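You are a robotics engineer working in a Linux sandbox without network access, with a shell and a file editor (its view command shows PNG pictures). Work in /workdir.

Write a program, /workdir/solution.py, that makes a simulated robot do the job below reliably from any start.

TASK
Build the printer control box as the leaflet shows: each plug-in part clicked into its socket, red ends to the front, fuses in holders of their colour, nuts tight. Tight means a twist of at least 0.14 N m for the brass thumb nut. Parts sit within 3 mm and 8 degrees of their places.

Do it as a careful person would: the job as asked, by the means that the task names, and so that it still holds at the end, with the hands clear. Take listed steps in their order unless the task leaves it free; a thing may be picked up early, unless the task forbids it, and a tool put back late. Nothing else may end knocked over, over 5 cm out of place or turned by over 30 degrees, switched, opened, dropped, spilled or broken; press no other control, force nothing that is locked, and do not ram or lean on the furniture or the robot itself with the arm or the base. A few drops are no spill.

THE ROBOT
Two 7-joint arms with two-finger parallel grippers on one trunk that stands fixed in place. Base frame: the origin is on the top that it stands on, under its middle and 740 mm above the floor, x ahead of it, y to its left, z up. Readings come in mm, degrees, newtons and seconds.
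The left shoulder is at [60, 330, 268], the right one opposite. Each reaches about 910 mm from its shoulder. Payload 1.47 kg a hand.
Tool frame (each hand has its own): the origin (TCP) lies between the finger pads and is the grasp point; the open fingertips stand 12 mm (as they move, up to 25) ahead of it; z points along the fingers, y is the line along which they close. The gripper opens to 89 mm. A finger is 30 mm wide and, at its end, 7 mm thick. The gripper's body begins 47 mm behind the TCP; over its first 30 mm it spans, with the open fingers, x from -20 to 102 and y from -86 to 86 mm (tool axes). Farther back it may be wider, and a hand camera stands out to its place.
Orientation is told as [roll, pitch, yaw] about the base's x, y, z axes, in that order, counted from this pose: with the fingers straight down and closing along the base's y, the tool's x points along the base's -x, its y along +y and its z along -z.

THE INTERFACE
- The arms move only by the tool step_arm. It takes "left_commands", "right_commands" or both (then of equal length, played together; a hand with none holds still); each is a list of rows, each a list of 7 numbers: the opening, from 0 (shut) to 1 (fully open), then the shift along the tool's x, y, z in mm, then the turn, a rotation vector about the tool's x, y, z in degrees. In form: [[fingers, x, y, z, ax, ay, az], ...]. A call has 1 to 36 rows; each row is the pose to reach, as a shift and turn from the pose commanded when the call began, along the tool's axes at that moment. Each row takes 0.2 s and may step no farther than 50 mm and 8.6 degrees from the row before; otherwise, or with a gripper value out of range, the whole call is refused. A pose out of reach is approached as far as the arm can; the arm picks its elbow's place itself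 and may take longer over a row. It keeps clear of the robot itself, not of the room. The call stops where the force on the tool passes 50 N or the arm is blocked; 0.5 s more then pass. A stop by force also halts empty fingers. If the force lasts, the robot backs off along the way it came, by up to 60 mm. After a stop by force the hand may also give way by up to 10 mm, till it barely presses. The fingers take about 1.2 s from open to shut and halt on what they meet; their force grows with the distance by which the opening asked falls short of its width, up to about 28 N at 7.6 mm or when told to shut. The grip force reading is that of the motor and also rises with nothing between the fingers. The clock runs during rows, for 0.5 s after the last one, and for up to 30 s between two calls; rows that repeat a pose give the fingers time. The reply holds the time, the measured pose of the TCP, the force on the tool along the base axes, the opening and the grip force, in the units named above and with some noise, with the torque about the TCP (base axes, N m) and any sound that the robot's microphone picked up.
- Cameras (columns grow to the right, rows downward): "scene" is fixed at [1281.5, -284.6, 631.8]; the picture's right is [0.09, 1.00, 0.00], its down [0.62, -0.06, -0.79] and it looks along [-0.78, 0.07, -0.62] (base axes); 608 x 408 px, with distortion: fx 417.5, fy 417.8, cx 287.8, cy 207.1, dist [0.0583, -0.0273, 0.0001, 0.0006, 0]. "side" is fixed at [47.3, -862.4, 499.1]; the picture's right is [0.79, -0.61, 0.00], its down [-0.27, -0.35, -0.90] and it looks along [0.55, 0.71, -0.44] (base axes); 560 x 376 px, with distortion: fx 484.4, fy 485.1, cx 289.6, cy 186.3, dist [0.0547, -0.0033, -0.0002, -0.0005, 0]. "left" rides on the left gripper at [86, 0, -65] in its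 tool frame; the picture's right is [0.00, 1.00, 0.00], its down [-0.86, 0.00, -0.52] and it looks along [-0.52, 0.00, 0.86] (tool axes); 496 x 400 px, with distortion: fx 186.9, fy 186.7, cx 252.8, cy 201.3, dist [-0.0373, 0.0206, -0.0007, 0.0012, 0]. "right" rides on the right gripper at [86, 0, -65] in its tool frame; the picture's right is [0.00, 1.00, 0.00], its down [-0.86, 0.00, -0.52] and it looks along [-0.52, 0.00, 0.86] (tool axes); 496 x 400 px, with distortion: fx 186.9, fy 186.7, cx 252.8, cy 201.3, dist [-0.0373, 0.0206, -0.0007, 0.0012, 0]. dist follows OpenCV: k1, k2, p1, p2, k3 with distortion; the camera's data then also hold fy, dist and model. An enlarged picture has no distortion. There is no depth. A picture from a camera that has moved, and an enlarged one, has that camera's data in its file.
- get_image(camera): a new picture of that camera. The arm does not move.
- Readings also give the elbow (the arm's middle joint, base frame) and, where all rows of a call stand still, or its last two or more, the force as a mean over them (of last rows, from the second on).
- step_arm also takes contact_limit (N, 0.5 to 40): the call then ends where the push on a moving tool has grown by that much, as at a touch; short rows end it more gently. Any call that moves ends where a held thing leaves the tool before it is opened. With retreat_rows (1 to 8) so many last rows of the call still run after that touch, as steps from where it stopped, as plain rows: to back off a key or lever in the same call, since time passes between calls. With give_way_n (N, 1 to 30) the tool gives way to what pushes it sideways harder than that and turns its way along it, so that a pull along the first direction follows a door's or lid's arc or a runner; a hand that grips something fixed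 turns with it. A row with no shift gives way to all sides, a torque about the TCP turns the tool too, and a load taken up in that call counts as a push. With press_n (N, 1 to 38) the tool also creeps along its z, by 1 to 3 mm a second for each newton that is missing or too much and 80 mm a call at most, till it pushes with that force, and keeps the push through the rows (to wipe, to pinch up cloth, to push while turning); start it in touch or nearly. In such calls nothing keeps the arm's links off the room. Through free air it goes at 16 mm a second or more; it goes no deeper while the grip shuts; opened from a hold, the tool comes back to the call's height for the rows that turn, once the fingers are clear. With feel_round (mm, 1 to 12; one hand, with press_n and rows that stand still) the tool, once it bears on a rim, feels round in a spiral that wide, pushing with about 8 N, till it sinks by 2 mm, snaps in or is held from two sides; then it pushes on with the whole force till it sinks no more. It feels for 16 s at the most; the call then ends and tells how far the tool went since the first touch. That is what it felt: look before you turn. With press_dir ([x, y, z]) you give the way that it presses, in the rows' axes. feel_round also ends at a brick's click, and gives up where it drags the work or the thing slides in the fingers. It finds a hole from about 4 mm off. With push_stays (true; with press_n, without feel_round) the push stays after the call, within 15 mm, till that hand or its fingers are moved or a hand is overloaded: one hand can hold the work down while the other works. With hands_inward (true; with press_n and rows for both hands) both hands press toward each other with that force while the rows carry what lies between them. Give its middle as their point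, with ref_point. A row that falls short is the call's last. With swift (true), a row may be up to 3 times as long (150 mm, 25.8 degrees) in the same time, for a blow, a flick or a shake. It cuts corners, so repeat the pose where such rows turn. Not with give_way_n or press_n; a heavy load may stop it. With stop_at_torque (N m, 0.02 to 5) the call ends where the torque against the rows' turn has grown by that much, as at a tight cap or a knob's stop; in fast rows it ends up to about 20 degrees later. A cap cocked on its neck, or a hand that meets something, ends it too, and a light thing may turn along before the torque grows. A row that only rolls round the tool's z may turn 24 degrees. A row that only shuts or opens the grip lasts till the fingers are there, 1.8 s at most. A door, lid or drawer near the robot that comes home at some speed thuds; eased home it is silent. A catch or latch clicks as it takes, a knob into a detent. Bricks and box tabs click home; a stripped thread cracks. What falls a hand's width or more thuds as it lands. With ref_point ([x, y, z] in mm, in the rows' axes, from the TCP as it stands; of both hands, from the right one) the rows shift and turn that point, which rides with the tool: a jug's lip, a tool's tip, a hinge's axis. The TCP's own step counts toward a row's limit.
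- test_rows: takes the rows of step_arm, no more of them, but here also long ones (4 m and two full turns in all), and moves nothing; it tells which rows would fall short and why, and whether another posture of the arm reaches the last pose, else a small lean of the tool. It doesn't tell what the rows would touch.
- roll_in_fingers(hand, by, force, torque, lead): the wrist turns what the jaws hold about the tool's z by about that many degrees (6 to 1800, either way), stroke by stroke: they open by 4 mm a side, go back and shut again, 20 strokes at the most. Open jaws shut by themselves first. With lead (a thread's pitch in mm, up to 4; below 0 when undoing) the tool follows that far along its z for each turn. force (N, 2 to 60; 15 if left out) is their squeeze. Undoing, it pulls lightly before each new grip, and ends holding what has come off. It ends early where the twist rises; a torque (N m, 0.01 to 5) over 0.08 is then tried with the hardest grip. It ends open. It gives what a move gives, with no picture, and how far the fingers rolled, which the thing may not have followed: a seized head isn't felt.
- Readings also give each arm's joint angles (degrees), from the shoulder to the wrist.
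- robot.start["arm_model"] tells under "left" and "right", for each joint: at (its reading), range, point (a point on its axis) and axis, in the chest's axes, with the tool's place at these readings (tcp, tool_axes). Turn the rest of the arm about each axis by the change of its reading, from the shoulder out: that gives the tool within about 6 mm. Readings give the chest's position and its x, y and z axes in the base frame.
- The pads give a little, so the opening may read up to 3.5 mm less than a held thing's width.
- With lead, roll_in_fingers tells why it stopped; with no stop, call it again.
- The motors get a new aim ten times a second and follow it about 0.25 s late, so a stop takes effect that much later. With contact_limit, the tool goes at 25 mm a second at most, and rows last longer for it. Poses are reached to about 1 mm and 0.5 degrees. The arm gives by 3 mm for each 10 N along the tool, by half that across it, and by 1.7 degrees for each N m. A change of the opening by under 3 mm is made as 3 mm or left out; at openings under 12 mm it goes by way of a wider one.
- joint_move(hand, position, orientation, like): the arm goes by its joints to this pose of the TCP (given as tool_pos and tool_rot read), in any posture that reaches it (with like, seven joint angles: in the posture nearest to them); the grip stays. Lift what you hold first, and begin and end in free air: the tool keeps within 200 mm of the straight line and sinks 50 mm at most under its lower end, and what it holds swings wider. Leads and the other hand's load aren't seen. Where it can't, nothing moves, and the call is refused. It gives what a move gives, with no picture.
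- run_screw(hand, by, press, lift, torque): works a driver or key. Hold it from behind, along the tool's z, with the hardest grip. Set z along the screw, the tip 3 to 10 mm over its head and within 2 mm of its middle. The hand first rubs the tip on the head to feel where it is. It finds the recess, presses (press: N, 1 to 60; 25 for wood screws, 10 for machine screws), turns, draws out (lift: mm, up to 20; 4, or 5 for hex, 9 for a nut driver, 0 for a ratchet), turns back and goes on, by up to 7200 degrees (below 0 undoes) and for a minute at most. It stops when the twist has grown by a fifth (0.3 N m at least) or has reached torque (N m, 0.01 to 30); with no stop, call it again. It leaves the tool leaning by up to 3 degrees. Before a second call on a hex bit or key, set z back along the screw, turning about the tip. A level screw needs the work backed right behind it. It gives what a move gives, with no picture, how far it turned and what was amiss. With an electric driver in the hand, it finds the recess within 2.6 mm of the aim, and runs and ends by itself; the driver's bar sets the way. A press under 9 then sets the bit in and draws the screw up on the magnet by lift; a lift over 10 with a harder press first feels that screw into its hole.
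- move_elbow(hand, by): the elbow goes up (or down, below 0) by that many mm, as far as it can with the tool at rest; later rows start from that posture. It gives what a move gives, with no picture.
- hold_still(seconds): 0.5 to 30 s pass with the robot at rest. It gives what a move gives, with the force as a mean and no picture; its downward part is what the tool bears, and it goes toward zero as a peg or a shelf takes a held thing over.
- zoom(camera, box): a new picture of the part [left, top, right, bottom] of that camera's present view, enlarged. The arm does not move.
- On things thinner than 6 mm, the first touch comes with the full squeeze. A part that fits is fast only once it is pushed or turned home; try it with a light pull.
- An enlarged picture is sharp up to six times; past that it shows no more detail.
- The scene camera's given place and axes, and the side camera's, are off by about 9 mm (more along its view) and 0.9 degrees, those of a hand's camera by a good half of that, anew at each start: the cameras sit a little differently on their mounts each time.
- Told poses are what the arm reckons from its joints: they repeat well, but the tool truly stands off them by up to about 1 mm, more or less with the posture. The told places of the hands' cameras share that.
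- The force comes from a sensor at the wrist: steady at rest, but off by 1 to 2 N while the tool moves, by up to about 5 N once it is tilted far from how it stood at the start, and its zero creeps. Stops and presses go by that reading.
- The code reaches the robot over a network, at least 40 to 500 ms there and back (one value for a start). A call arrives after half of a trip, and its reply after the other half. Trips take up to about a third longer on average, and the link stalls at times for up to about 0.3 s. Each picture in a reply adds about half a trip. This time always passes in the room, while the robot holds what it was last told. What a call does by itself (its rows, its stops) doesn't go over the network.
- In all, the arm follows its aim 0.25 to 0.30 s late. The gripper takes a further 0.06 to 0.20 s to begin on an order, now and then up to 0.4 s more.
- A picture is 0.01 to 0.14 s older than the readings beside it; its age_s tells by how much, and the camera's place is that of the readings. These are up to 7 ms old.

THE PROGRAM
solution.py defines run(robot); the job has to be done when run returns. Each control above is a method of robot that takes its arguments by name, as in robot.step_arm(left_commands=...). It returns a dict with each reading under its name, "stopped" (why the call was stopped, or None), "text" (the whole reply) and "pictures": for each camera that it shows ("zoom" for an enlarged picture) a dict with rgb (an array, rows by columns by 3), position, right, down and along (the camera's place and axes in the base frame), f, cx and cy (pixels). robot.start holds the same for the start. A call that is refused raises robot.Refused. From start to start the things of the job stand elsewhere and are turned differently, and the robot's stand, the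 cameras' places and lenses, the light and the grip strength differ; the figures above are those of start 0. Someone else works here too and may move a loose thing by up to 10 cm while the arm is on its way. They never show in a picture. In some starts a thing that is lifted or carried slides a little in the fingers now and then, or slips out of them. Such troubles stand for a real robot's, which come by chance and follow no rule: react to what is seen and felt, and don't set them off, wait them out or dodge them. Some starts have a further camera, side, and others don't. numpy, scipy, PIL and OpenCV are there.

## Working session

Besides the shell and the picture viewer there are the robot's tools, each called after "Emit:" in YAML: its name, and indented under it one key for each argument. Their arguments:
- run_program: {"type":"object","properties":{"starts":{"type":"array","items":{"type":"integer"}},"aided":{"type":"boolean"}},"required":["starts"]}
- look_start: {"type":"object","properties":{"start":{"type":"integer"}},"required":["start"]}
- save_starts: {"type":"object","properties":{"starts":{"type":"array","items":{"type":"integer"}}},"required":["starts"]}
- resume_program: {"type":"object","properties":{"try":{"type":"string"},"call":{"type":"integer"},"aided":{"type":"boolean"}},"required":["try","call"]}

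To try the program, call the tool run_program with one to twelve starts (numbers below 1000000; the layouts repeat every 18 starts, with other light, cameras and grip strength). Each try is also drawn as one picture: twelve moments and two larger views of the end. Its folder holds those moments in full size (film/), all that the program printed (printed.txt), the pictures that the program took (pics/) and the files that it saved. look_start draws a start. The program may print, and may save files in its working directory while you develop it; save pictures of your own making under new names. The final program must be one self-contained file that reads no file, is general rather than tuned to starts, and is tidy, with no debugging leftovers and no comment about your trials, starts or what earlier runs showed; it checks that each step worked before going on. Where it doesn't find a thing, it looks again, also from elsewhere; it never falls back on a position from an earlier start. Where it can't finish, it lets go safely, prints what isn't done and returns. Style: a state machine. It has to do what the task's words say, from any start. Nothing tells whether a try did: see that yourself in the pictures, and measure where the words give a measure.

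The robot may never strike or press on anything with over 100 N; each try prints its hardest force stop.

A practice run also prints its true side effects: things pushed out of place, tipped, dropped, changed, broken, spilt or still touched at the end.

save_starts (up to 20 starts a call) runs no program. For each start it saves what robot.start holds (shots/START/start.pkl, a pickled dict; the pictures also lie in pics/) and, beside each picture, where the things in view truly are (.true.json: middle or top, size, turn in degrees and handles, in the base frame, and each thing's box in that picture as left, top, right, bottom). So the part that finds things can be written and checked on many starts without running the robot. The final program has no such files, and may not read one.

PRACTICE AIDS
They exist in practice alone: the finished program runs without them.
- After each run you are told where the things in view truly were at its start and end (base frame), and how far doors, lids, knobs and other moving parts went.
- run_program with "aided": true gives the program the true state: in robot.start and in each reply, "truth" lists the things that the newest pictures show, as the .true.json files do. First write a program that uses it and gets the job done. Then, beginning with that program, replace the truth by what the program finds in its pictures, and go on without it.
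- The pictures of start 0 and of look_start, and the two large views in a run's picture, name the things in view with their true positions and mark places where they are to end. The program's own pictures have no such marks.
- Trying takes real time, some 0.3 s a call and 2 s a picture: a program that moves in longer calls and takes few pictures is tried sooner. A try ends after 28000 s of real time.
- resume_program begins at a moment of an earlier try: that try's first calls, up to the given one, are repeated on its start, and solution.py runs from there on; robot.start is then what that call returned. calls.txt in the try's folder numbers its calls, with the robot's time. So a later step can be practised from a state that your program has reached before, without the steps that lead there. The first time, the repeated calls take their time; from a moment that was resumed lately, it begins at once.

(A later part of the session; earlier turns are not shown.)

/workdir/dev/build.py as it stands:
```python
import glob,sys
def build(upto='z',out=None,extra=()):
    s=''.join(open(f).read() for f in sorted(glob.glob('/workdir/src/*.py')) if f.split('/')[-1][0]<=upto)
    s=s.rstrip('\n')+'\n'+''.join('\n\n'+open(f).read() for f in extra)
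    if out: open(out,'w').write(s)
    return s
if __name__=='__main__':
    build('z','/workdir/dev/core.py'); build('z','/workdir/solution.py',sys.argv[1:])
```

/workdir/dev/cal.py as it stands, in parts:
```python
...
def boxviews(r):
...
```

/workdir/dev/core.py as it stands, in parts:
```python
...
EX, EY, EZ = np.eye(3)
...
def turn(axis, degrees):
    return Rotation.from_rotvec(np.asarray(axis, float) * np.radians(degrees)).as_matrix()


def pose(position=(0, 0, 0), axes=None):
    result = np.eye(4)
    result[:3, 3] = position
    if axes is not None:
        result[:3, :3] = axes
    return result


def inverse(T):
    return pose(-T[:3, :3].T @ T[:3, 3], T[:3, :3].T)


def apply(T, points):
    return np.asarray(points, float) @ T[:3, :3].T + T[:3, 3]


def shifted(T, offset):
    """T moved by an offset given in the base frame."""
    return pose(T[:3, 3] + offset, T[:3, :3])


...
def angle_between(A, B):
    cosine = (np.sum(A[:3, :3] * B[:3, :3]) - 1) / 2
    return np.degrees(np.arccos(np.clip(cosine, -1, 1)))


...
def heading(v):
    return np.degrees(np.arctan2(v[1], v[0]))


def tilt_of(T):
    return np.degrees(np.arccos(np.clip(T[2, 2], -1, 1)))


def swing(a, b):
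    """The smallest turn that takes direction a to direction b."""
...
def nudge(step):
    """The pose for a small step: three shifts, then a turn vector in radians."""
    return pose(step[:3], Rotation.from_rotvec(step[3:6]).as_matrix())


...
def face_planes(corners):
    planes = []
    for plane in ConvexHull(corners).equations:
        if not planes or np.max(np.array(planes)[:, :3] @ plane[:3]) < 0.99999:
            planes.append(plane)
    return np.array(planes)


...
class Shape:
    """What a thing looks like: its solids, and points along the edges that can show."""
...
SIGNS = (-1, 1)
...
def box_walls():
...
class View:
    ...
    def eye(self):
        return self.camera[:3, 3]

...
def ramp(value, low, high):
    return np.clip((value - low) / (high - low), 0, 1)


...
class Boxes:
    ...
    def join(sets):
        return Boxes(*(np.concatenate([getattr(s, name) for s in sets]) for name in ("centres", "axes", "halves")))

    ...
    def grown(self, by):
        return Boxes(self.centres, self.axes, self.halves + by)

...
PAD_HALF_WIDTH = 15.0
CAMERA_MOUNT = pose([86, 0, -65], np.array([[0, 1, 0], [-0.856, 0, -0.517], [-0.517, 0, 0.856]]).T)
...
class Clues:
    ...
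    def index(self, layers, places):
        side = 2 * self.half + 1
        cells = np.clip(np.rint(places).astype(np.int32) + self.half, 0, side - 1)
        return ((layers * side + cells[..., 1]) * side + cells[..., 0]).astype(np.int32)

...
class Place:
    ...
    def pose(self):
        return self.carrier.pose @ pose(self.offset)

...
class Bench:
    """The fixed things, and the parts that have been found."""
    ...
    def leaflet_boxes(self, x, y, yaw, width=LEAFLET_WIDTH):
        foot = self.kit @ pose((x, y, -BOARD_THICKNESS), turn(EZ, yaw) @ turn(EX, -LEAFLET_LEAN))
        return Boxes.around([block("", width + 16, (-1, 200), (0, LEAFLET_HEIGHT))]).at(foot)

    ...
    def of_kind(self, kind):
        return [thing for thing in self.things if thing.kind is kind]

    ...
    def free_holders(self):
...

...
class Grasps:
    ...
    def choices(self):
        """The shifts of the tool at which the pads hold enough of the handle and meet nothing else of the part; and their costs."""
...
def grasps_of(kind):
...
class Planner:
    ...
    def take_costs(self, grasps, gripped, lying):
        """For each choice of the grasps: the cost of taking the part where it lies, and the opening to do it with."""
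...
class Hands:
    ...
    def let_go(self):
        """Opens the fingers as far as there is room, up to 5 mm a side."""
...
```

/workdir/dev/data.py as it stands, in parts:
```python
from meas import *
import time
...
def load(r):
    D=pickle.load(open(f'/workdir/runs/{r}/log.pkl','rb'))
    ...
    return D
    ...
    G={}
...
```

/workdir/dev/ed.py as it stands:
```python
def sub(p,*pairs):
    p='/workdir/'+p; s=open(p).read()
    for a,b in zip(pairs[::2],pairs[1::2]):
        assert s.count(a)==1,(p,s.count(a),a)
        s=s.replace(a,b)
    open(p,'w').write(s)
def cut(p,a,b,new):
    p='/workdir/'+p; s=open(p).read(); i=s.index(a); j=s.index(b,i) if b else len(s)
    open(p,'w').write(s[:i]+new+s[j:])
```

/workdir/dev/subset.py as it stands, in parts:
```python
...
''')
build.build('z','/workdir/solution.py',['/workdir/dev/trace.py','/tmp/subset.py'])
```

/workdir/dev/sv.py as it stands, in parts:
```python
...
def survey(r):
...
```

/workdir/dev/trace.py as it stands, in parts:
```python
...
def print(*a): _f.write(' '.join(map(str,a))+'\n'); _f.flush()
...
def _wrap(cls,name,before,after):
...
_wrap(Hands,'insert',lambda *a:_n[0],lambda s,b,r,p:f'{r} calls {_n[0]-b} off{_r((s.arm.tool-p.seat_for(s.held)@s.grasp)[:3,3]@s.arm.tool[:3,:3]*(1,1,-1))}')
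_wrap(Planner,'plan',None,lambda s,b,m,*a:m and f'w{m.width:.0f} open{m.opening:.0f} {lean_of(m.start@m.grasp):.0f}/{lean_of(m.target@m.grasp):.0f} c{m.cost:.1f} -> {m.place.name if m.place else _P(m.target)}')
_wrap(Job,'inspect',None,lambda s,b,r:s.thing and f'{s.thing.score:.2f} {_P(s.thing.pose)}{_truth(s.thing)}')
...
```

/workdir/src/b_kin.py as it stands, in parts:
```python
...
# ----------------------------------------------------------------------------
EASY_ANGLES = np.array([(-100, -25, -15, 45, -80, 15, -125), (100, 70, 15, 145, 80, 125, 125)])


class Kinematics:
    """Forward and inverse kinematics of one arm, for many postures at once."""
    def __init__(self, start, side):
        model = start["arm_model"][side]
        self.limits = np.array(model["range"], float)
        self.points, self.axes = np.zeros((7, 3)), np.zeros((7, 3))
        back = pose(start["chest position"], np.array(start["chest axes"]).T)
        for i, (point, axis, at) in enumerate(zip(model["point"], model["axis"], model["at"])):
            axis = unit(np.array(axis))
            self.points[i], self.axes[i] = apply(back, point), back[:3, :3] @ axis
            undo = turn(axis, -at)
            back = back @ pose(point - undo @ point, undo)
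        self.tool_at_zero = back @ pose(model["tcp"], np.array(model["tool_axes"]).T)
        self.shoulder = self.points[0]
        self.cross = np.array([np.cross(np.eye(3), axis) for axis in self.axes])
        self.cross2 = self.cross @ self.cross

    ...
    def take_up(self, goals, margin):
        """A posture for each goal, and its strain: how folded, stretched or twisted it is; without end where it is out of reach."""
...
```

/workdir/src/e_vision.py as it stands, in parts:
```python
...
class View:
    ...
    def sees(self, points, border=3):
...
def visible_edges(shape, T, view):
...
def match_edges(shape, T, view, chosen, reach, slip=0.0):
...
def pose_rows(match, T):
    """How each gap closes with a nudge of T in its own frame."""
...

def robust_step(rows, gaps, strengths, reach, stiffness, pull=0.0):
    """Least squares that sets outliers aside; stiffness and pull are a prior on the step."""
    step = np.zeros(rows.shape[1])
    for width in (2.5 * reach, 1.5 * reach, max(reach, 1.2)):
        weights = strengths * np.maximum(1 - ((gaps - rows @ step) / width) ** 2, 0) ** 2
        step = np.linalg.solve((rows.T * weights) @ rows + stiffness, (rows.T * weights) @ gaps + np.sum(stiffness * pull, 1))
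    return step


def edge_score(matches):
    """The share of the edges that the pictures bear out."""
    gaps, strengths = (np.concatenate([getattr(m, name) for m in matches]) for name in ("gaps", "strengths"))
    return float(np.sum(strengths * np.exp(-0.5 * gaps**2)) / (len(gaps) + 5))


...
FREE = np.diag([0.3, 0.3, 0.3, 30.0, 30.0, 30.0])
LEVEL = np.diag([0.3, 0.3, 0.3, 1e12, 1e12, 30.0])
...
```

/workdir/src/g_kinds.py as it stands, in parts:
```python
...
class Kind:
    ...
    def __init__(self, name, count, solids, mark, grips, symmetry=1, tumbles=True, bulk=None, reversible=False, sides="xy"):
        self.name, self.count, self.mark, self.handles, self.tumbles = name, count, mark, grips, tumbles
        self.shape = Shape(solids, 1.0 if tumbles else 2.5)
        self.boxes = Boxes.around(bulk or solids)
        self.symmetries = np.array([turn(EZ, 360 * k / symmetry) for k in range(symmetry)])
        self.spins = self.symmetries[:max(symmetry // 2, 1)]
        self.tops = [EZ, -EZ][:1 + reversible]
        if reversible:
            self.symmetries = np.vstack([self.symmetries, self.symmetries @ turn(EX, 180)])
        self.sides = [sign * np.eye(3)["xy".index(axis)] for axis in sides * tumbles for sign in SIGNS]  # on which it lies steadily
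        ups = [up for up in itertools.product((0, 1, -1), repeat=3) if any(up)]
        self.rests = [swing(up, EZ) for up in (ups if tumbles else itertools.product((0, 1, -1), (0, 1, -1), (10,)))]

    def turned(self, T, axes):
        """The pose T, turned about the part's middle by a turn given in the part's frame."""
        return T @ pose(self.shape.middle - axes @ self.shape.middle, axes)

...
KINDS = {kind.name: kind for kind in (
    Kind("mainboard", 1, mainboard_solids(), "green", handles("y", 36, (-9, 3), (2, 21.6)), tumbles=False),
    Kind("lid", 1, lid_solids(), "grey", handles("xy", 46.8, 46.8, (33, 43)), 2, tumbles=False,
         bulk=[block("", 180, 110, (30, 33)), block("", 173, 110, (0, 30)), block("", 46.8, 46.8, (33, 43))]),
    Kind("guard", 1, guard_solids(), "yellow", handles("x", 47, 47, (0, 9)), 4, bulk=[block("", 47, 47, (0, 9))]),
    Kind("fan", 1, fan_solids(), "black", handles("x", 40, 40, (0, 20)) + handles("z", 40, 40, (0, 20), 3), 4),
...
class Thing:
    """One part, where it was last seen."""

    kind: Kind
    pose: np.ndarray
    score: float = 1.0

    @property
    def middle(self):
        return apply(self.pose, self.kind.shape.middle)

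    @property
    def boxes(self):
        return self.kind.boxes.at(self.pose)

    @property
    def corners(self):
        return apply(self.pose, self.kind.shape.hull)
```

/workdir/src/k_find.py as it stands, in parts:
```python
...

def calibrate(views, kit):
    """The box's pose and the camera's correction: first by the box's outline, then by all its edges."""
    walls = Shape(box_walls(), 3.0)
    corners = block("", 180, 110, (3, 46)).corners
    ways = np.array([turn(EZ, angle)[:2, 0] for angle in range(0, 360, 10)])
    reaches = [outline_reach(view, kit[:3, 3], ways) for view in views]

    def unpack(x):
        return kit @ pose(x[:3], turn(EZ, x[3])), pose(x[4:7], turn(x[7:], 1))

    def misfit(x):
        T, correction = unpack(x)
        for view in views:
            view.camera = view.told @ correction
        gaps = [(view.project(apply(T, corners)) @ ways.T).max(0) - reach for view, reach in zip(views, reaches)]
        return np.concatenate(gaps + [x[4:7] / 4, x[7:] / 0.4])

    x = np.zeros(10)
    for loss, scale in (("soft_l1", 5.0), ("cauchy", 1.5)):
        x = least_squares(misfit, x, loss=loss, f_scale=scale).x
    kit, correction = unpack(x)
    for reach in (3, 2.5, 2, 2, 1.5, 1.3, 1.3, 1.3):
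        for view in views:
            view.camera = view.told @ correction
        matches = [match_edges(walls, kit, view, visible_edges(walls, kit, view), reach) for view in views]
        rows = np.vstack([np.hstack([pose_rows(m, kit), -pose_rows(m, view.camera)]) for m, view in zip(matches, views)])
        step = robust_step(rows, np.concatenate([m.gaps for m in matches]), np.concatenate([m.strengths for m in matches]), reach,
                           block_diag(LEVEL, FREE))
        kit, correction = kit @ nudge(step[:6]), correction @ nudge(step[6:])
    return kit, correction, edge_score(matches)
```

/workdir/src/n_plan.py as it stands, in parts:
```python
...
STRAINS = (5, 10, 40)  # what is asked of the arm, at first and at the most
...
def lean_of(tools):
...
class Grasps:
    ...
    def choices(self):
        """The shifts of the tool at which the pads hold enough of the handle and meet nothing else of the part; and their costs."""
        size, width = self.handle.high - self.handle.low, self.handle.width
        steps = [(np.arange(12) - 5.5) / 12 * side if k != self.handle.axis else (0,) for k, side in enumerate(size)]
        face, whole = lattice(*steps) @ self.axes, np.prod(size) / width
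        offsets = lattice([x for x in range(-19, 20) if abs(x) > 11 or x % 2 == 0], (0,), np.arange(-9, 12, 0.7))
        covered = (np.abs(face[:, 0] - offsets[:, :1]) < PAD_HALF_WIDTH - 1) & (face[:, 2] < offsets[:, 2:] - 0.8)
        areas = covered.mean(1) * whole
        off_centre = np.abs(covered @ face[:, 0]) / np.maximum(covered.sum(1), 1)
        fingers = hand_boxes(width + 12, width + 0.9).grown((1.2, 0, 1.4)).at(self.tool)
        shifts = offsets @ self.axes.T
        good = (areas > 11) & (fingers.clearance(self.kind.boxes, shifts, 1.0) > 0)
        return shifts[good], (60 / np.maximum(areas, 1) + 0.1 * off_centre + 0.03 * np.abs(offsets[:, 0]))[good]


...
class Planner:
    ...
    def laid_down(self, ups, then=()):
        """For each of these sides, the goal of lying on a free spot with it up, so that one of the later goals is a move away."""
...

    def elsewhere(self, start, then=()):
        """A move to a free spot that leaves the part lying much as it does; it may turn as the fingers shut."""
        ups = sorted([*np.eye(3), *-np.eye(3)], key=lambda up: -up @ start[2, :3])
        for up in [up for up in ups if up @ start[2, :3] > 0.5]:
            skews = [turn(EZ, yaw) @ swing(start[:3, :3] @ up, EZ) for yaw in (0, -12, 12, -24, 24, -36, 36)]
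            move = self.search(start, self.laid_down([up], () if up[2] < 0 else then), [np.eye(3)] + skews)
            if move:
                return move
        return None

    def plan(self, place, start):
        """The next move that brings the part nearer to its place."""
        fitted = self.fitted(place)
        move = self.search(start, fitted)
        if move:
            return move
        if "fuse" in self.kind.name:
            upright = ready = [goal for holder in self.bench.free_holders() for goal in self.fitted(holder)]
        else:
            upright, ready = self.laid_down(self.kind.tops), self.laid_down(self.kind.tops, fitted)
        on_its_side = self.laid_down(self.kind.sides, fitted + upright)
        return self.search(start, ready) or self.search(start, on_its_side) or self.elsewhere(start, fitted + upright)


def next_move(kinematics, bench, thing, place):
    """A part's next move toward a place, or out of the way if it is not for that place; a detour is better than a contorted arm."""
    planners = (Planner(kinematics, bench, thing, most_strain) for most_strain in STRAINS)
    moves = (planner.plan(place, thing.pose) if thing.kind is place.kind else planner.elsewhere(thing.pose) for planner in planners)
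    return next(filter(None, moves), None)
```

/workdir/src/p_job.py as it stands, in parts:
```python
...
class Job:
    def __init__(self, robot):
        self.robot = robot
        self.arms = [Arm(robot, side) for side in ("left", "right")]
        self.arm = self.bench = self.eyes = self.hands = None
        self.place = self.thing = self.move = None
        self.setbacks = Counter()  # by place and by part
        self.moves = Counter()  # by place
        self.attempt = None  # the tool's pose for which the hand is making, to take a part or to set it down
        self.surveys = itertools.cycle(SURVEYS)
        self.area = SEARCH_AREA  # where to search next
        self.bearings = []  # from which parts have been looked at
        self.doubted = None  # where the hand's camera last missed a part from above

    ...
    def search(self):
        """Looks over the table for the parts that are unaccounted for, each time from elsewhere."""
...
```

```bash
cd /workdir && PYTHONPATH=dev python3 - <<'E'
from ed import sub, cut
sub('src/b_kin.py','''        self.limits = np.array(model["range"], float)
''','''        self.limits = np.array(model["range"], float)
        self.limits[3, 1] = min(self.limits[3, 1], FOLDED)
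''','''125, 125)])
''','''125, 125)])
FOLDED = 172.0  # the elbow's angle at which the forearm meets the upper arm
''')
sub('src/g_kinds.py','''        self.sides = [sign * np.eye(3)["xy".index(axis)] for axis in sides * tumbles for sign in SIGNS]  # on which it lies steadily
''','''        self.sides = [self.settled(sign * np.eye(3)["xy".index(axis)]) for axis in sides * tumbles for sign in SIGNS]
''','''    def turned(self, T, axes):''','''    def settled(self, up):
        """The direction in the part that points up once it has been laid down with about this one up."""
        planes = face_planes(self.shape.hull)
        depths = -planes @ (*self.shape.middle, 1) / np.maximum(-planes[:, :3] @ up, 1e-6)
        return -planes[depths.argmin(), :3]

    def turned(self, T, axes):''','''    score: float = 1.0

    @property
    def middle''','''    score: float = 1.0
    staged: bool = False  # whether the hand has set it down

    @property
    def middle''')
cut('src/n_plan.py','    def elsewhere(self',None,'''    def elsewhere(self, start, then=()):
        """A move to a free spot that leaves the part lying much as it does; it may turn as the fingers shut."""
        for side in sorted([*np.eye(3), *-np.eye(3)], key=lambda side: -side @ start[2, :3]):
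            up = self.kind.settled(side)
            flatten = swing(start[:3, :3] @ up, EZ)
            tilts = [np.eye(3)] + [flatten] * int(angle_between(flatten, np.eye(3)) > 6)
            skews = [turn(EZ, yaw) @ tilt for yaw in (0, -12, 12, -24, 24, -36, 36) for tilt in tilts]
            move = side @ start[2, :3] > 0.5 and self.search(start, self.laid_down([up], () if side[2] < 0 else then), skews)
            if move:
                return move
        return None

    def plans(self, place, start):
        """Moves that bring the part nearer to its place, or none, in turn: the most direct first."""
        fitted = self.fitted(place)
        yield self.search(start, fitted)
        if "fuse" in self.kind.name:
            upright = [goal for holder in self.bench.free_holders() for goal in self.fitted(holder)]
        else:
            upright = self.laid_down(self.kind.tops, fitted)
        yield self.search(start, upright)
        yield self.search(start, self.laid_down(self.kind.sides, fitted + upright))
        yield self.elsewhere(start, fitted + upright)


def next_move(kinematics, bench, thing, place):
    """A part's next move toward a place, or out of the way if it is not for that place.

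    A detour is better than a contorted arm, but not a second detour.
    """
    easy, hard, utmost = planners = [Planner(kinematics, bench, thing, most_strain) for most_strain in STRAINS]
    if thing.kind is not place.kind:
        return next(filter(None, (planner.elsewhere(thing.pose) for planner in planners)), None)
    easy, hard, utmost = (planner.plans(place, thing.pose) for planner in planners)
    order = [easy, easy, hard, hard, easy, easy, hard, hard] if thing.staged else [easy] * 4 + [hard] * 4
    return next(filter(None, map(next, order + [utmost] * 4)), None)


''')
sub('src/n_plan.py','    easy, hard, utmost = planners = [','    planners = [')
sub('src/p_job.py','''        self.attempt = None
        self.hands.let_go()
''','''        self.attempt, self.thing.staged = None, True
        self.hands.let_go()
''')
sub('dev/trace.py',"_wrap(Planner,'plan',None,lambda s,b,m,*a:m and f'","_wrap(Job,'plan',None,lambda s,b,r:(m:=s.move) and f'")
E
cat > dev/p1.py <<'E'
from data import *
import glob
from multiprocessing import Pool
def bench_of(n):
    D=pickle.load(open(f'/workdir/dev/benches/{n}.pkl','rb'))
    B=Bench(D['K'],[Kinematics(D['start'],s).shoulder for s in ('left','right')]); B.leaflet=B.leaflet_boxes(*D['leaflet'])
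    B.things=[Thing(KINDS[k],T) for k,T in D['things']]
    return B,Kinematics(D['start'],D['side'])
ALL=os.environ.get('ALL')
def job(n):
    B,kin=bench_of(n); s=f'L{n}:'; t0=time.process_time(); nm=0; rng=np.random.default_rng(int(n)+int(os.environ.get('SEED',0)))
    for pl in B.places:
        loose=[t for t in B.of_kind(pl.kind) if not any(p.part is t for p in B.places)]; th=loose[0]; d=[]; odd=bool(ALL) and ALL in pl.name
        for step in range(6):
            t1=time.process_time(); m=next_move(kin,B,th,pl); dt=time.process_time()-t1
            if m is None: d.append(f'NONE{dt:.0f}s K{apply(B.to_kit,th.middle).round()} r{np.linalg.norm((th.middle-kin.shoulder)[:2]):.0f} t{tilt_of(th.pose):.0f}'); odd=True; break
            st=kin.take_up([m.start@m.grasp,m.target@m.grasp],6.0)[1].max(); sk=angle_between(m.start,th.pose); sk=min(angle_between(m.start,th.kind.turned(th.pose,a)) for a in th.kind.symmetries)
            d.append(f't{tilt_of(th.pose):.0f}w{m.width:.0f}:{lean_of(m.start@m.grasp):.0f}/{lean_of(m.target@m.grasp):.0f}c{m.cost:.0f}'+(f's{st:.0f}' if st>4 else '')+(f'k{sk:.0f}' if sk>1 else '')+(f'({dt:.0f}s)' if dt>5 else '')); nm+=1
            th.pose=shifted(th.kind.turned(m.target,m.target[:3,:3].T@turn(rng.normal(0,(1,1,2)),1)@m.target[:3,:3]),rng.normal(0,(1,1,.4))*(not m.place)); th.staged=True
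            odd|=m.cost>17 or dt>12 or step>2 or ('fuse' in pl.name and step>1)
            if m.place is pl: break
        th.pose=pl.pose; pl.part=th
        if odd: s+=f' {pl.kind.name}['+' '.join(d)+']'
    return s+f' moves {nm} cpu {time.process_time()-t0:.0f}'
if __name__=='__main__':
    with Pool(2) as p:
        for s in p.imap(job,sys.argv[1:] or [n for n in range(18) if n!=5]): print(s)
E
grep -n "^import\|^from" dev/data.py; python3 dev/build.py dev/trace.py; sed -i '1a import os' dev/p1.py; time dev/py p1.py
```

```text
1:from meas import *
2:import time
L0: relay[t89w22:41/40c8(13s) t91w15:26/65c6 t2w15:2/0c1] moves 34 cpu 40
L1: driver[t94w22:50/50c20s5 t93w13:18/75c9 t1w13:1/0c1] wifi[t179w25:29/30c8(18s) t180w25:15/65c15(30s) t100w16:65/35c14 t2w16:2/0c2] red fuse[t91w19:71/20c17 t2w6:2/0c2] moves 38 cpu 81
L2: driver[t65w13:39/39c18k51(8s) t94w13:54/40c11 t3w13:3/0c2] grommet[t66w24:65/65c24s6k26(7s) t91w24:21/70c7 t1w12:1/0c1] moves 38 cpu 45
L3: driver[t104w22:48/47c15s6(10s) t108w13:3/1c3(16s) t105w15:30/75c15 t2w13:2/0c1] red fuse[t91w19:1/0c6 t90w19:75/15c19s5 t1w6:1/0c2] moves 37 cpu 56
L4: moves 33 cpu 30
L6: yellow fuse[NONE79s K[186. -41.   3.] r648 t89] moves 33 cpu 99
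L7: driver[t95w13:70/25c21s5 t2w13:2/0c2] driver[t105w15:60/59c29s7k36(7s) t106w22:21/75c16(17s) t94w22:4/4c3 t93w13:18/75c13 t1w13:5/5c3] red fuse[t91w19:14/15c9 t90w19:65/25c13 t2w6:2/0c2] moves 39 cpu 58
L8: moves 35 cpu 32
L9: moves 35 cpu 36
L10: red fuse[t92w20:2/0c6(5s) t89w19:74/15c17s5 t3w6:3/0c2] moves 35 cpu 38
L11: terminal[t90w12:70/70c20s6(9s) t90w12:15/75c8 t1w12:1/0c1] moves 35 cpu 39
L12: yellow fuse[t90w19:70/20c32s17(29s) t2w19:9/10c4 t1w6:1/0c2] moves 36 cpu 66
L13: terminal[t91w21:26/25c5 t91w15:4/4c1 t92w15:17/75c17sinf t1w15:1/0c1] moves 38 cpu 46
L14: red fuse[t92w20:2/0c7 t89w19:64/25c14 t2w6:2/0c2] moves 37 cpu 27
L15: moves 33 cpu 29
L16: driver[t93w13:73/20c19s6 t1w13:1/0c2] red fuse[t91w19:2/0c10 t91w19:71/20c16 t2w6:2/0c2] moves 37 cpu 36
L17: driver[t106w15:6/6c5(13s) t106w22:22/75c14(20s) t94w13:19/75c9 t0w13:0/0c2] red fuse[t91w19:9/10c10k12(6s) t91w19:2/0c4 t92w19:77/15c14 t2w6:2/0c3] moves 40 cpu 71
real	7m21.075s
user	13m49.278s
sys	0m1.204s
```

```bash
cd /workdir && cat > dev/t1.py <<'E'
from p1 import *
B,kin=bench_of(6)
for pl in B.places:
    th=[t for t in B.of_kind(pl.kind) if not any(p.part is t for p in B.places)][0]
    if pl.name=='yellow fuse': break
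    th.pose=pl.pose; pl.part=th
print((B.to_kit@th.pose).round(2), apply(B.to_kit,th.corners).min(0),apply(B.to_kit,th.corners).max(0))
print([(t.kind.name,apply(B.to_kit,t.middle).round().tolist()) for t in B.loose()])
P=Planner(kin,B,th); from collections import Counter; why=Counter()
for yaw in (0,-12,12,-24,24,-36,36):
  T=th.kind.turned(th.pose,th.pose[:3,:3].T@turn(EZ,yaw)@th.pose[:3,:3])
  for g in grasps_of(th.kind):
    tool=T@g.tool
    if lean_of(tool)>78 or not len(g.choices[0]): continue
    q,s=kin.take_up([tool],9.0)
    c,o=P.take_costs(g,T,th.pose)
    if c.min()==np.inf: why['take',yaw]+=1; continue
    if s[0]<15 and lean_of(tool)%20<5: print(yaw,f'w{g.handle.width:.0f} o{o[c.argmin()]:.0f} lean{lean_of(tool):.0f} c{c.min():.1f} s{s[0]:.1f}')
print(why)
print([th.kind.settled(s).round(2) for s in [*np.eye(3),*-np.eye(3)]])
E
dev/py t1.py
```

```text
[[  0.01  -0.98  -0.18 187.92]
 [  0.01   0.18  -0.98 -30.98]
 [  1.     0.01   0.01   3.15]
 [  0.     0.     0.     1.  ]] [175.04 -52.24   0.36] [195.89 -29.65   6.19]
[('lid', [323.0, 160.0, 21.0]), ('guard', [290.0, -67.0, 6.0]), ('fan', [130.0, 28.0, 10.0]), ('nut', [103.0, 103.0, 6.0]), ('nut', [36.0, 120.0, 6.0]), ('red fuse', [136.0, -66.0, 9.0]), ('yellow fuse', [186.0, -41.0, 3.0]), ('grommet', [-74.0, 120.0, 10.0]), ('grommet', [-6.0, 88.0, 9.0])]
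0 w19 o29 lean24 c4.9 s0.0
0 w19 o29 lean21 c4.9 s0.0
0 w19 o29 lean5 c3.1 s0.0
0 w19 o29 lean1 c2.7 s0.0
0 w19 o29 lean1 c2.7 s0.0
0 w19 o29 lean5 c3.1 s0.0
0 w19 o29 lean21 c4.9 s0.0
0 w19 o29 lean24 c4.9 s0.0
0 w19 o29 lean44 c6.5 s0.0
-12 w19 o32 lean24 c5.2 s0.0
-12 w19 o32 lean21 c7.0 s0.0
-12 w19 o32 lean5 c3.7 s0.0
-12 w19 o32 lean1 c3.5 s0.0
-12 w19 o32 lean1 c3.5 s0.0
-12 w19 o32 lean5 c3.7 s0.0
-12 w19 o32 lean21 c7.0 s0.0
-12 w19 o32 lean24 c5.2 s0.0
-12 w19 o32 lean44 c6.8 s0.0
-12 w20 o33 lean1 c8.5 s0.0
-12 w20 o33 lean1 c8.5 s0.5
12 w19 o32 lean24 c4.8 s0.0
12 w19 o32 lean21 c5.0 s0.0
12 w19 o32 lean5 c3.1 s0.0
12 w19 o32 lean1 c2.5 s0.0
12 w19 o32 lean1 c2.5 s0.0
12 w19 o32 lean5 c3.1 s0.0
12 w19 o32 lean21 c5.0 s0.0
12 w19 o32 lean24 c4.8 s0.0
12 w19 o32 lean41 c6.1 s0.0
12 w19 o32 lean44 c6.5 s0.0
12 w19 o32 lean64 c5.7 s0.0
-24 w19 o35 lean24 c6.0 s0.0
-24 w19 o35 lean21 c8.9 s0.1
-24 w19 o35 lean5 c4.5 s0.0
-24 w19 o35 lean1 c4.1 s0.0
-24 w19 o35 lean1 c4.1 s0.0
-24 w19 o35 lean5 c4.5 s0.0
-24 w19 o35 lean21 c8.9 s0.3
-24 w19 o35 lean24 c6.0 s0.0
-24 w19 o31 lean44 c7.9 s0.0
-24 w20 o35 lean1 c6.1 s0.0
-24 w20 o35 lean4 c10.2 s0.0
-24 w20 o35 lean4 c10.2 s0.1
-24 w20 o35 lean1 c6.1 s0.2
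24 w19 o35 lean24 c5.1 s0.0
24 w19 o35 lean21 c6.2 s0.0
24 w19 o35 lean5 c3.6 s0.0
24 w19 o35 lean1 c3.2 s0.0
24 w19 o35 lean1 c3.2 s0.0
24 w19 o35 lean5 c3.6 s0.0
24 w19 o35 lean21 c6.2 s0.0
24 w19 o35 lean24 c5.1 s0.0
24 w19 o35 lean41 c6.3 s0.0
24 w19 o35 lean44 c6.9 s0.0
-36 w19 o36 lean24 c7.3 s0.0
-36 w19 o36 lean5 c5.8 s0.2
-36 w19 o36 lean1 c5.5 s0.0
-36 w19 o36 lean1 c5.5 s0.3
-36 w19 o36 lean5 c5.8 s0.0
-36 w19 o36 lean24 c7.3 s0.0
-36 w20 o36 lean21 c7.0 s0.0
-36 w20 o36 lean1 c4.5 s0.0
-36 w20 o36 lean4 c7.2 s0.0
-36 w20 o36 lean24 c9.2 s0.0
-36 w20 o36 lean4 c7.2 s0.0
-36 w20 o36 lean1 c4.5 s0.0
-36 w20 o36 lean21 c7.0 s0.1
36 w19 o36 lean24 c5.8 s0.0
36 w19 o36 lean21 c7.7 s0.0
36 w19 o36 lean5 c4.2 s0.0
36 w19 o36 lean1 c3.9 s0.0
36 w19 o36 lean1 c3.9 s0.0
36 w19 o36 lean5 c4.2 s0.0
36 w19 o36 lean21 c7.7 s0.0
36 w19 o36 lean24 c5.8 s0.0
36 w19 o36 lean41 c6.5 s0.0
36 w20 o36 lean1 c7.4 s0.0
36 w20 o36 lean4 c7.3 s0.0
36 w20 o36 lean4 c7.3 s1.8
36 w20 o36 lean1 c7.4 s2.4
Counter({('take', -12): 88, ('take', -36): 88, ('take', 0): 86, ('take', 24): 86, ('take', 36): 82, ('take', 12): 81, ('take', -24): 79})
[array([ 1., -0., -0.]), array([ 0.,  1., -0.]), array([-0., -0.,  1.]), array([-1.,  0., -0.]), array([-0., -1., -0.]), array([-0., -0., -1.])]
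```

```bash
cd /workdir && PYTHONPATH=dev python3 - <<'E'
from ed import sub, cut
sub('src/n_plan.py','''        covered = (np.abs(face[:, 0] - offsets[:, :1]) < PAD_HALF_WIDTH - 1) & (face[:, 2] < offsets[:, 2:] - 0.8)
        areas = covered.mean(1) * whole
''','''        covered = ramp(np.minimum(PAD_HALF_WIDTH - np.abs(face[:, 0] - offsets[:, :1]), offsets[:, 2:] - face[:, 2]), 0.3, 2.3)
        areas = covered.mean(1) * whole
''')
sub('dev/p1.py','''    for pl in B.places:
        loose=[t for t in B.of_kind(pl.kind) if not any(p.part is t for p in B.places)]; th=loose[0]; d=[]; odd=bool(ALL) and ALL in pl.name
        for step in range(6):''','''    while B.loose():
        first=next(p for p in B.places if not p.part)
        pl,th=min(((p,t) for p in B.places if not p.part and p.step==first.step for t in B.loose() if t.kind is p.kind),key=lambda a:tilt_of(a[1].pose)>30); d=[]; odd=bool(ALL) and ALL in pl.name
        for step in range(6*(not ALL or odd)):''')
E
python3 dev/build.py dev/trace.py; time ALL=fuse dev/py p1.py 1 3 6 7 10 12 14 16 17
```

```text
L1: yellow fuse[t1w6:1/0c2] red fuse[t91w19:1/0c6 t89w19:69/20c14 t1w6:1/0c2] moves 4 cpu 1
L3: yellow fuse[t4w6:4/0c2] red fuse[t91w19:1/0c6 t88w19:2/0c4 t90w19:1/0c4 t91w19:1/0c4 t90w19:75/15c16s5 t1w6:1/0c2] moves 7 cpu 5
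L6: red fuse[t2w6:2/0c2] yellow fuse[t89w19:69/20c13 t2w6:2/0c2] moves 3 cpu 0
L7: yellow fuse[t1w6:1/0c2] red fuse[t91w19:4/5c10 t89w19:69/20c14 t1w6:1/0c2] moves 4 cpu 2
L10: yellow fuse[t1w6:1/0c2] red fuse[t92w20:2/0c7 t90w19:1/0c4 t90w19:0/0c4 t90w19:75/15c18s5 t2w6:2/0c2] moves 6 cpu 7
L12: red fuse[t1w6:1/0c3] yellow fuse[t90w19:75/15c17s5 t1w6:1/0c3] moves 3 cpu 0
L14: yellow fuse[t1w6:1/0c2] red fuse[t92w20:2/0c8 t90w19:75/15c15 t3w6:3/0c2] moves 4 cpu 3
L16: yellow fuse[t2w6:2/0c2] red fuse[t91w19:2/0c11(6s) t91w19:71/20c17 t1w6:1/0c2] moves 4 cpu 7
L17: yellow fuse[t0w19:10/10c5 t1w6:1/0c3] red fuse[t91w19:9/10c11k12(6s) t91w19:3/0c4 t89w19:69/20c21s5 t0w19:10/10c12] moves 6 cpu 7
real	0m18.274s
user	0m32.749s
sys	0m0.356s
```

```bash
cd /workdir && cat dev/cal.py; cat dev/sv.py; cat dev/pics.py | head -40
```

```text
from sv import *
def boxviews(r):
    c=f'/tmp/bv_{r}.pkl'
    if not os.path.exists(c):
        if r in OLD: P=[d for d in pickle.load(open(f'/workdir/runs/{r}/log.pkl','rb'))['log'] if d['tag']=='box']
        else: f=open(f'/workdir/runs/{r}/pics.pkl','rb'); P=[p for p in (pickle.load(f) for _ in range(9)) if p['tag']=='box_views']
        pickle.dump(P,open(c,'wb'))
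    V=[View(d,None,d['tool'],89.) for d in pickle.load(open(c,'rb'))]
    for v in V: v.screens=v.hand.grown(4)
    return V
walls=Shape(box_walls(),3.0)
def refine(views,kit,correction,reaches):
    for reach in reaches:
        for view in views: view.camera = view.told @ correction
        matches = [match_edges(walls, kit, view, visible_edges(walls, kit, view), reach) for view in views]
        rows = np.vstack([np.hstack([pose_rows(m, kit), -pose_rows(m, view.camera)]) for m, view in zip(matches, views)])
        step = robust_step(rows, np.concatenate([m.gaps for m in matches]), np.concatenate([m.strengths for m in matches]), reach, block_diag(LEVEL, FREE))
        kit, correction = kit @ nudge(step[:6]), correction @ nudge(step[6:])
    return kit, correction, edge_score(matches)
def kjob(r):
    K,vs,truth=survey(r); V=boxviews(r); mb=[t for t in truth if 'mainboard' in t['name']][0]
    def rep(k,c,s): return f" | {s:.2f} yaw{(heading(k[:3,0])-mb['yaw']+180)%360-180:5.2f} mb"+str((apply(inverse(k),mb['centre'])-(-205,105,18.8)).round(1))
    a=calibrate(V,K); b=refine(V,*a[:2],[3,2,2,1.3]*5)
    for v in vs: v.screens=v.hand.grown(4)
    vs=[v for v in vs if v.sees(apply(K,BOX.shape.hull)).mean()>0.5]
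    c=refine(V+vs,*b[:2],[6,5,4,3,3,2,2,1.5,1.3,1.3])
    return r[9:].rjust(3)+rep(*a)+rep(*b)+rep(*c)+' '+str(turn_vector(c[1][:3,:3]).round(1))
if __name__=='__main__':
    with Pool(2) as p:
        for s in p.imap(kjob,OLD+NEW): print(re.sub(' +',' ',s),flush=True)
# survey datasets
from ev import *
import data,os,time
from multiprocessing import Pool
OLD=data.RUNS; NEW=sorted(p.split('/')[-2] for p in glob.glob('/workdir/runs/0[2-9][0-9]_*/pics.pkl') if p.split('/')[-2][:3]>'021' and os.path.getsize(p)>4e7)
def survey(r):
    c=f'/tmp/sv_{r}.pkl'
    if not os.path.exists(c):
        if r in OLD:
            D=pickle.load(open(f'/workdir/runs/{r}/log.pkl','rb')); P=[dict(d,C=D['C'],K=D['K'],width=89.) for d in D['log'] if isinstance(d['tag'],tuple)]
        else:
            P=[]; f=open(f'/workdir/runs/{r}/pics.pkl','rb')
            while True:
                p=pickle.load(f)
                if p['tag']=='survey_views' and not p['things']: P.append(p)
                elif P: break
        pickle.dump(P,open(c,'wb'))
    P=pickle.load(open(c,'rb')); tr={}
    for p in P:
        for t in p.get('truth') or []: tr[(t['name'],)+tuple((np.array(t['centre'])/8).round()[:2])]=t
    return P[0]['K'],[view(p) for p in P],list(tr.values())
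def job(r):
    K,vs,truth=survey(r); B=Bench(K,SH); t0=time.process_time()
    B.ground=Ground(K,vs); B.discover(vs); s=f'{r[:4]}{r[9:]} L{int(r[9:])%18} {time.process_time()-t0:.0f}s n={len(B.things)}'
    for t in B.things:
        d=[np.linalg.norm((t.middle-x['centre'])[:2]) for x in truth if t.kind.name in x['name']]
        if t.score<0.55 or d and min(d)>4 or t.kind.name=='grommet' and B.ground.inset(t.middle)<0: s+=f' {t.kind.name}{apply(B.to_kit,t.middle)[:2].round()}{t.score:.2f}'+(f' d{min(d):.0f}' if d else '')
    return s+''.join(f' MISSING {k.name}' for k in KINDS.values() if len(B.of_kind(k))<k.count)
if __name__=='__main__':
    with Pool(2) as p:
        for s in p.imap(job,[r for r in OLD+NEW if len(sys.argv)<2 or any(r.endswith('start'+a) or r.startswith(a+'_') for a in sys.argv[1:])]): print(s,flush=True)
from meas import *
import glob
def load(run):
    out=[]; f=open(sorted(glob.glob(f'/workdir/runs/{run}*/pics.pkl'),key=len)[0],'rb')
    while True:
        try: out.append(pickle.load(f))
        except (EOFError,pickle.UnpicklingError): return out
def view(p): return View(p,p['C'],p['tool'],p['width'])
def draw(p,scale=2,gamma=0.8,only=False,raw=False):
    v=view(p); im=None
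    ts=[Thing(KINDS[n],T) for n,T,m in p['things'] or [] if m or not only]
    for t in ([] if raw else ts):
        v.screens=Boxes.join([v.hand]+[o.boxes for o in ts if o is not t])
        if v.shows(v.project(t.middle),-200): im=overlay(t.kind.shape,t.pose,v,scale,gamma=gamma,im=im)
    if im is None: im=cv2.resize((255*(v.rgb/255.)**gamma).astype('uint8'),None,fx=scale,fy=scale,interpolation=cv2.INTER_CUBIC)
    cv2.putText(im,f"{p['n']} {p['tag']}",(5,20),0,0.6,(255,255,0),2)
    return im
def save(ims,cols=2,out='/tmp/o.png'):
    h=max(i.shape[0] for i in ims); w=max(i.shape[1] for i in ims)
    ims=[np.pad(i,((0,h-i.shape[0]),(0,w-i.shape[1]),(0,0))) for i in ims]; ims+= [0*ims[0]]*(-len(ims)%cols)
    cv2.imwrite(out,np.vstack([np.hstack(ims[i:i+cols]) for i in range(0,len(ims),cols)])[...,::-1])
if __name__=='__main__':
    P=load(sys.argv[1]); sc=float(sys.argv[2])
    ims=[draw(P[int(k.rstrip('r'))],sc,raw=k.endswith('r')) for k in sys.argv[4:]]; save(ims,min(int(sys.argv[3]),len(ims)))
```

```bash
cd /workdir && PYTHONPATH=dev python3 - <<'E'
from ed import sub, cut
sub('src/k_find.py','''def calibrate(views, kit):
    """The box's pose and the camera's correction: first by the box's outline, then by all its edges."""
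    walls = Shape(box_walls(), 3.0)
''','''def fit_outline(views, kit):
    """The box's pose and the camera's correction, roughly, by the box's outline."""
''')
cut('src/k_find.py','    kit, correction = unpack(x)\n',None,'''    return unpack(x)


def fit_walls(views, kit, correction, level=None):
    """The box's pose and the camera's correction, made exact by all the box's edges, and their score; the level may have been felt."""
    walls, stiffness = Shape(box_walls(), 3.0), block_diag(LEVEL, FREE)
    reaches = (3, 2.5, 2, 2, 1.5, 1.3, 1.3, 1.3)
    if level is not None:
        rise, reaches, stiffness[2, 2] = level - kit[2, 3], (6, 5, 4) + reaches, 1e12
        kit, correction = shifted(kit, rise * EZ), correction @ pose(-rise * CAMERA_MOUNT[2, :3])
    for view in views:
        view.screens = view.hand.grown(4)
    telling = [view for view in views if view.sees(apply(kit, walls.hull)).mean() > 0.5] or views
    for reach in reaches:
        for view in views:
            view.camera = view.told @ correction
        matches = [match_edges(walls, kit, view, visible_edges(walls, kit, view), reach) for view in telling]
        rows = np.vstack([np.hstack([pose_rows(m, kit), -pose_rows(m, view.camera)]) for m, view in zip(matches, telling)])
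        step = robust_step(rows, matches, reach, stiffness)
        kit, correction = kit @ nudge(step[:6]), correction @ nudge(step[6:])
    return kit, correction, edge_score(matches)


''')
sub('src/e_vision.py','''def robust_step(rows, gaps, strengths, reach, stiffness, pull=0.0):
    """Least squares that sets outliers aside; stiffness and pull are a prior on the step."""
    step = np.zeros(rows.shape[1])
''','''def pooled(matches):
    return np.concatenate([match.gaps for match in matches]), np.concatenate([match.strengths for match in matches])


def robust_step(rows, matches, reach, stiffness, pull=0.0):
    """Least squares that sets outliers aside; stiffness and pull are a prior on the step."""
    (gaps, strengths), step = pooled(matches), np.zeros(rows.shape[1])
''','''    gaps, strengths = (np.concatenate([getattr(m, name) for m in matches]) for name in ("gaps", "strengths"))
''','''    gaps, strengths = pooled(matches)
''','''robust_step(rows, np.concatenate([m.gaps for m in matches]), np.concatenate([m.strengths for m in matches]),
                           reach, stiffness, pull)''','robust_step(rows, matches, reach, stiffness, pull)')
cut('dev/cal.py','walls=Shape','if __name__','''def recal(r):
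    K,vs,truth=survey(r); V=boxviews(r); mb=[t for t in truth if 'mainboard' in t['name']][0]
    a=fit_walls(V,*fit_outline(V,K))
    for v in vs: v.camera=v.told@a[1]
    return a,fit_walls(V+vs,*a[:2],mb['centre'][2]-18.8),vs,truth,mb
def kjob(r):
    a,c,vs,truth,mb=recal(r)
    def rep(k,c,s): return f" | {s:.2f} yaw{(heading(k[:3,0])-mb['yaw']+180)%360-180:5.2f} mb"+str((apply(inverse(k),mb['centre'])-(-205,105,18.8)).round(1))
    return r[9:].rjust(3)+rep(*a)+rep(*c)
''')
E
python3 dev/build.py dev/trace.py; time dev/py cal.py
```

```text
 0 | 0.70 yaw-0.33 mb[-0.6 1.4 0.1] | 0.63 yaw-0.62 mb[-1.1 0.3 -0. ]
 3 | 0.72 yaw 0.07 mb[ 1.2 1.7 -0.1] | 0.63 yaw-0.26 mb[ 0.6 0.4 -0. ]
 4 | 0.70 yaw 0.43 mb[-0.8 0.6 -0.3] | 0.64 yaw 0.40 mb[-1. 0.7 0. ]
 8 | 0.64 yaw 0.50 mb[-0.2 0.4 0.4] | 0.59 yaw 0.31 mb[-0.5 -0.2 0. ]
 10 | 0.69 yaw-0.34 mb[0.1 0. 0.8] | 0.64 yaw-0.37 mb[-0.1 -0.1 0. ]
 11 | 0.70 yaw-0.12 mb[-0.1 0. 0. ] | 0.64 yaw-0.08 mb[-0. 0.2 0. ]
 12 | 0.58 yaw-0.00 mb[-0.8 0. -0.6] | 0.53 yaw-0.06 mb[-0.9 -0.3 0. ]
 13 | 0.70 yaw 0.42 mb[-0.1 0.5 -0.2] | 0.64 yaw 0.52 mb[ 0.1 0.8 -0. ]
 16 | 0.61 yaw 0.38 mb[1.4 1.4 0.2] | 0.58 yaw 0.24 mb[ 1. 1.1 -0. ]
 17 | 0.69 yaw 0.57 mb[0.2 0.3 0.5] | 0.64 yaw 0.48 mb[ 0. 0. -0.]
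109 | 0.68 yaw 0.05 mb[ 0. -0.6 0.1] | 0.67 yaw 0.14 mb[ 0.1 -0.2 0. ]
110 | 0.64 yaw 0.46 mb[ 1.1 1. -0.2] | 0.62 yaw-0.02 mb[ 0.3 -0.7 0. ]
114 | 0.61 yaw 0.49 mb[0.2 1.6 0.8] | 0.58 yaw-0.07 mb[-0.7 -0.5 0. ]
115 | 0.63 yaw-0.35 mb[0.2 0.6 0.1] | 0.63 yaw-0.51 mb[-0.1 0. 0. ]
117 | 0.69 yaw-0.79 mb[-1.3 -1.2 -0.1] | 0.68 yaw-0.55 mb[-0.9 -0.2 0. ]
122 | 0.74 yaw-0.44 mb[ 0.1 -0.2 1.1] | 0.70 yaw-0.32 mb[0.3 0.3 0. ]
123 | 0.55 yaw 0.81 mb[0.4 4.2 0.8] | 0.52 yaw-0.06 mb[-1.2 1. 0. ]
 0 | 0.69 yaw-0.37 mb[-0.6 1.3 0.1] | 0.64 yaw-0.61 mb[-1.1 0.4 -0. ]
 1 | 0.68 yaw 0.65 mb[ 1.3 1.3 -0.8] | 0.63 yaw 0.14 mb[ 0.4 -0.5 0. ]
 2 | 0.68 yaw 0.12 mb[-0.1 0.4 0.1] | 0.65 yaw-0.13 mb[-0.5 -0.3 0. ]
 3 | 0.70 yaw-0.18 mb[0.7 0.6 0.3] | 0.64 yaw-0.29 mb[ 0.5 0.3 -0. ]
 4 | 0.68 yaw 0.51 mb[-0.7 1. -0. ] | 0.65 yaw 0.42 mb[-0.9 0.7 0. ]
 5 | 0.64 yaw-0.01 mb[-0.1 0.1 0. ] | 0.60 yaw-0.22 mb[-0.6 -0.6 0. ]
181 | 0.62 yaw 0.04 mb[ 0.6 -1.2 0.4] | 0.58 yaw 0.16 mb[ 0.8 -0.7 -0. ]
182 | 0.70 yaw-0.35 mb[-0.1 -0.8 -0.3] | 0.66 yaw-0.03 mb[0.6 0.4 0. ]
183 | 0.64 yaw-0.77 mb[-0.6 -2. -0.1] | 0.58 yaw-0.28 mb[ 0.3 -0.2 0. ]
185 | 0.64 yaw-0.73 mb[-1.4 -2.3 3.2] | 0.58 yaw-0.17 mb[ 0.1 -0.2 -0. ]
187 | 0.66 yaw-0.70 mb[-0.3 -1.1 0.9] | 0.62 yaw-0.54 mb[-0.1 -0.5 0. ]
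real	0m25.050s
user	0m46.236s
sys	0m0.703s
```

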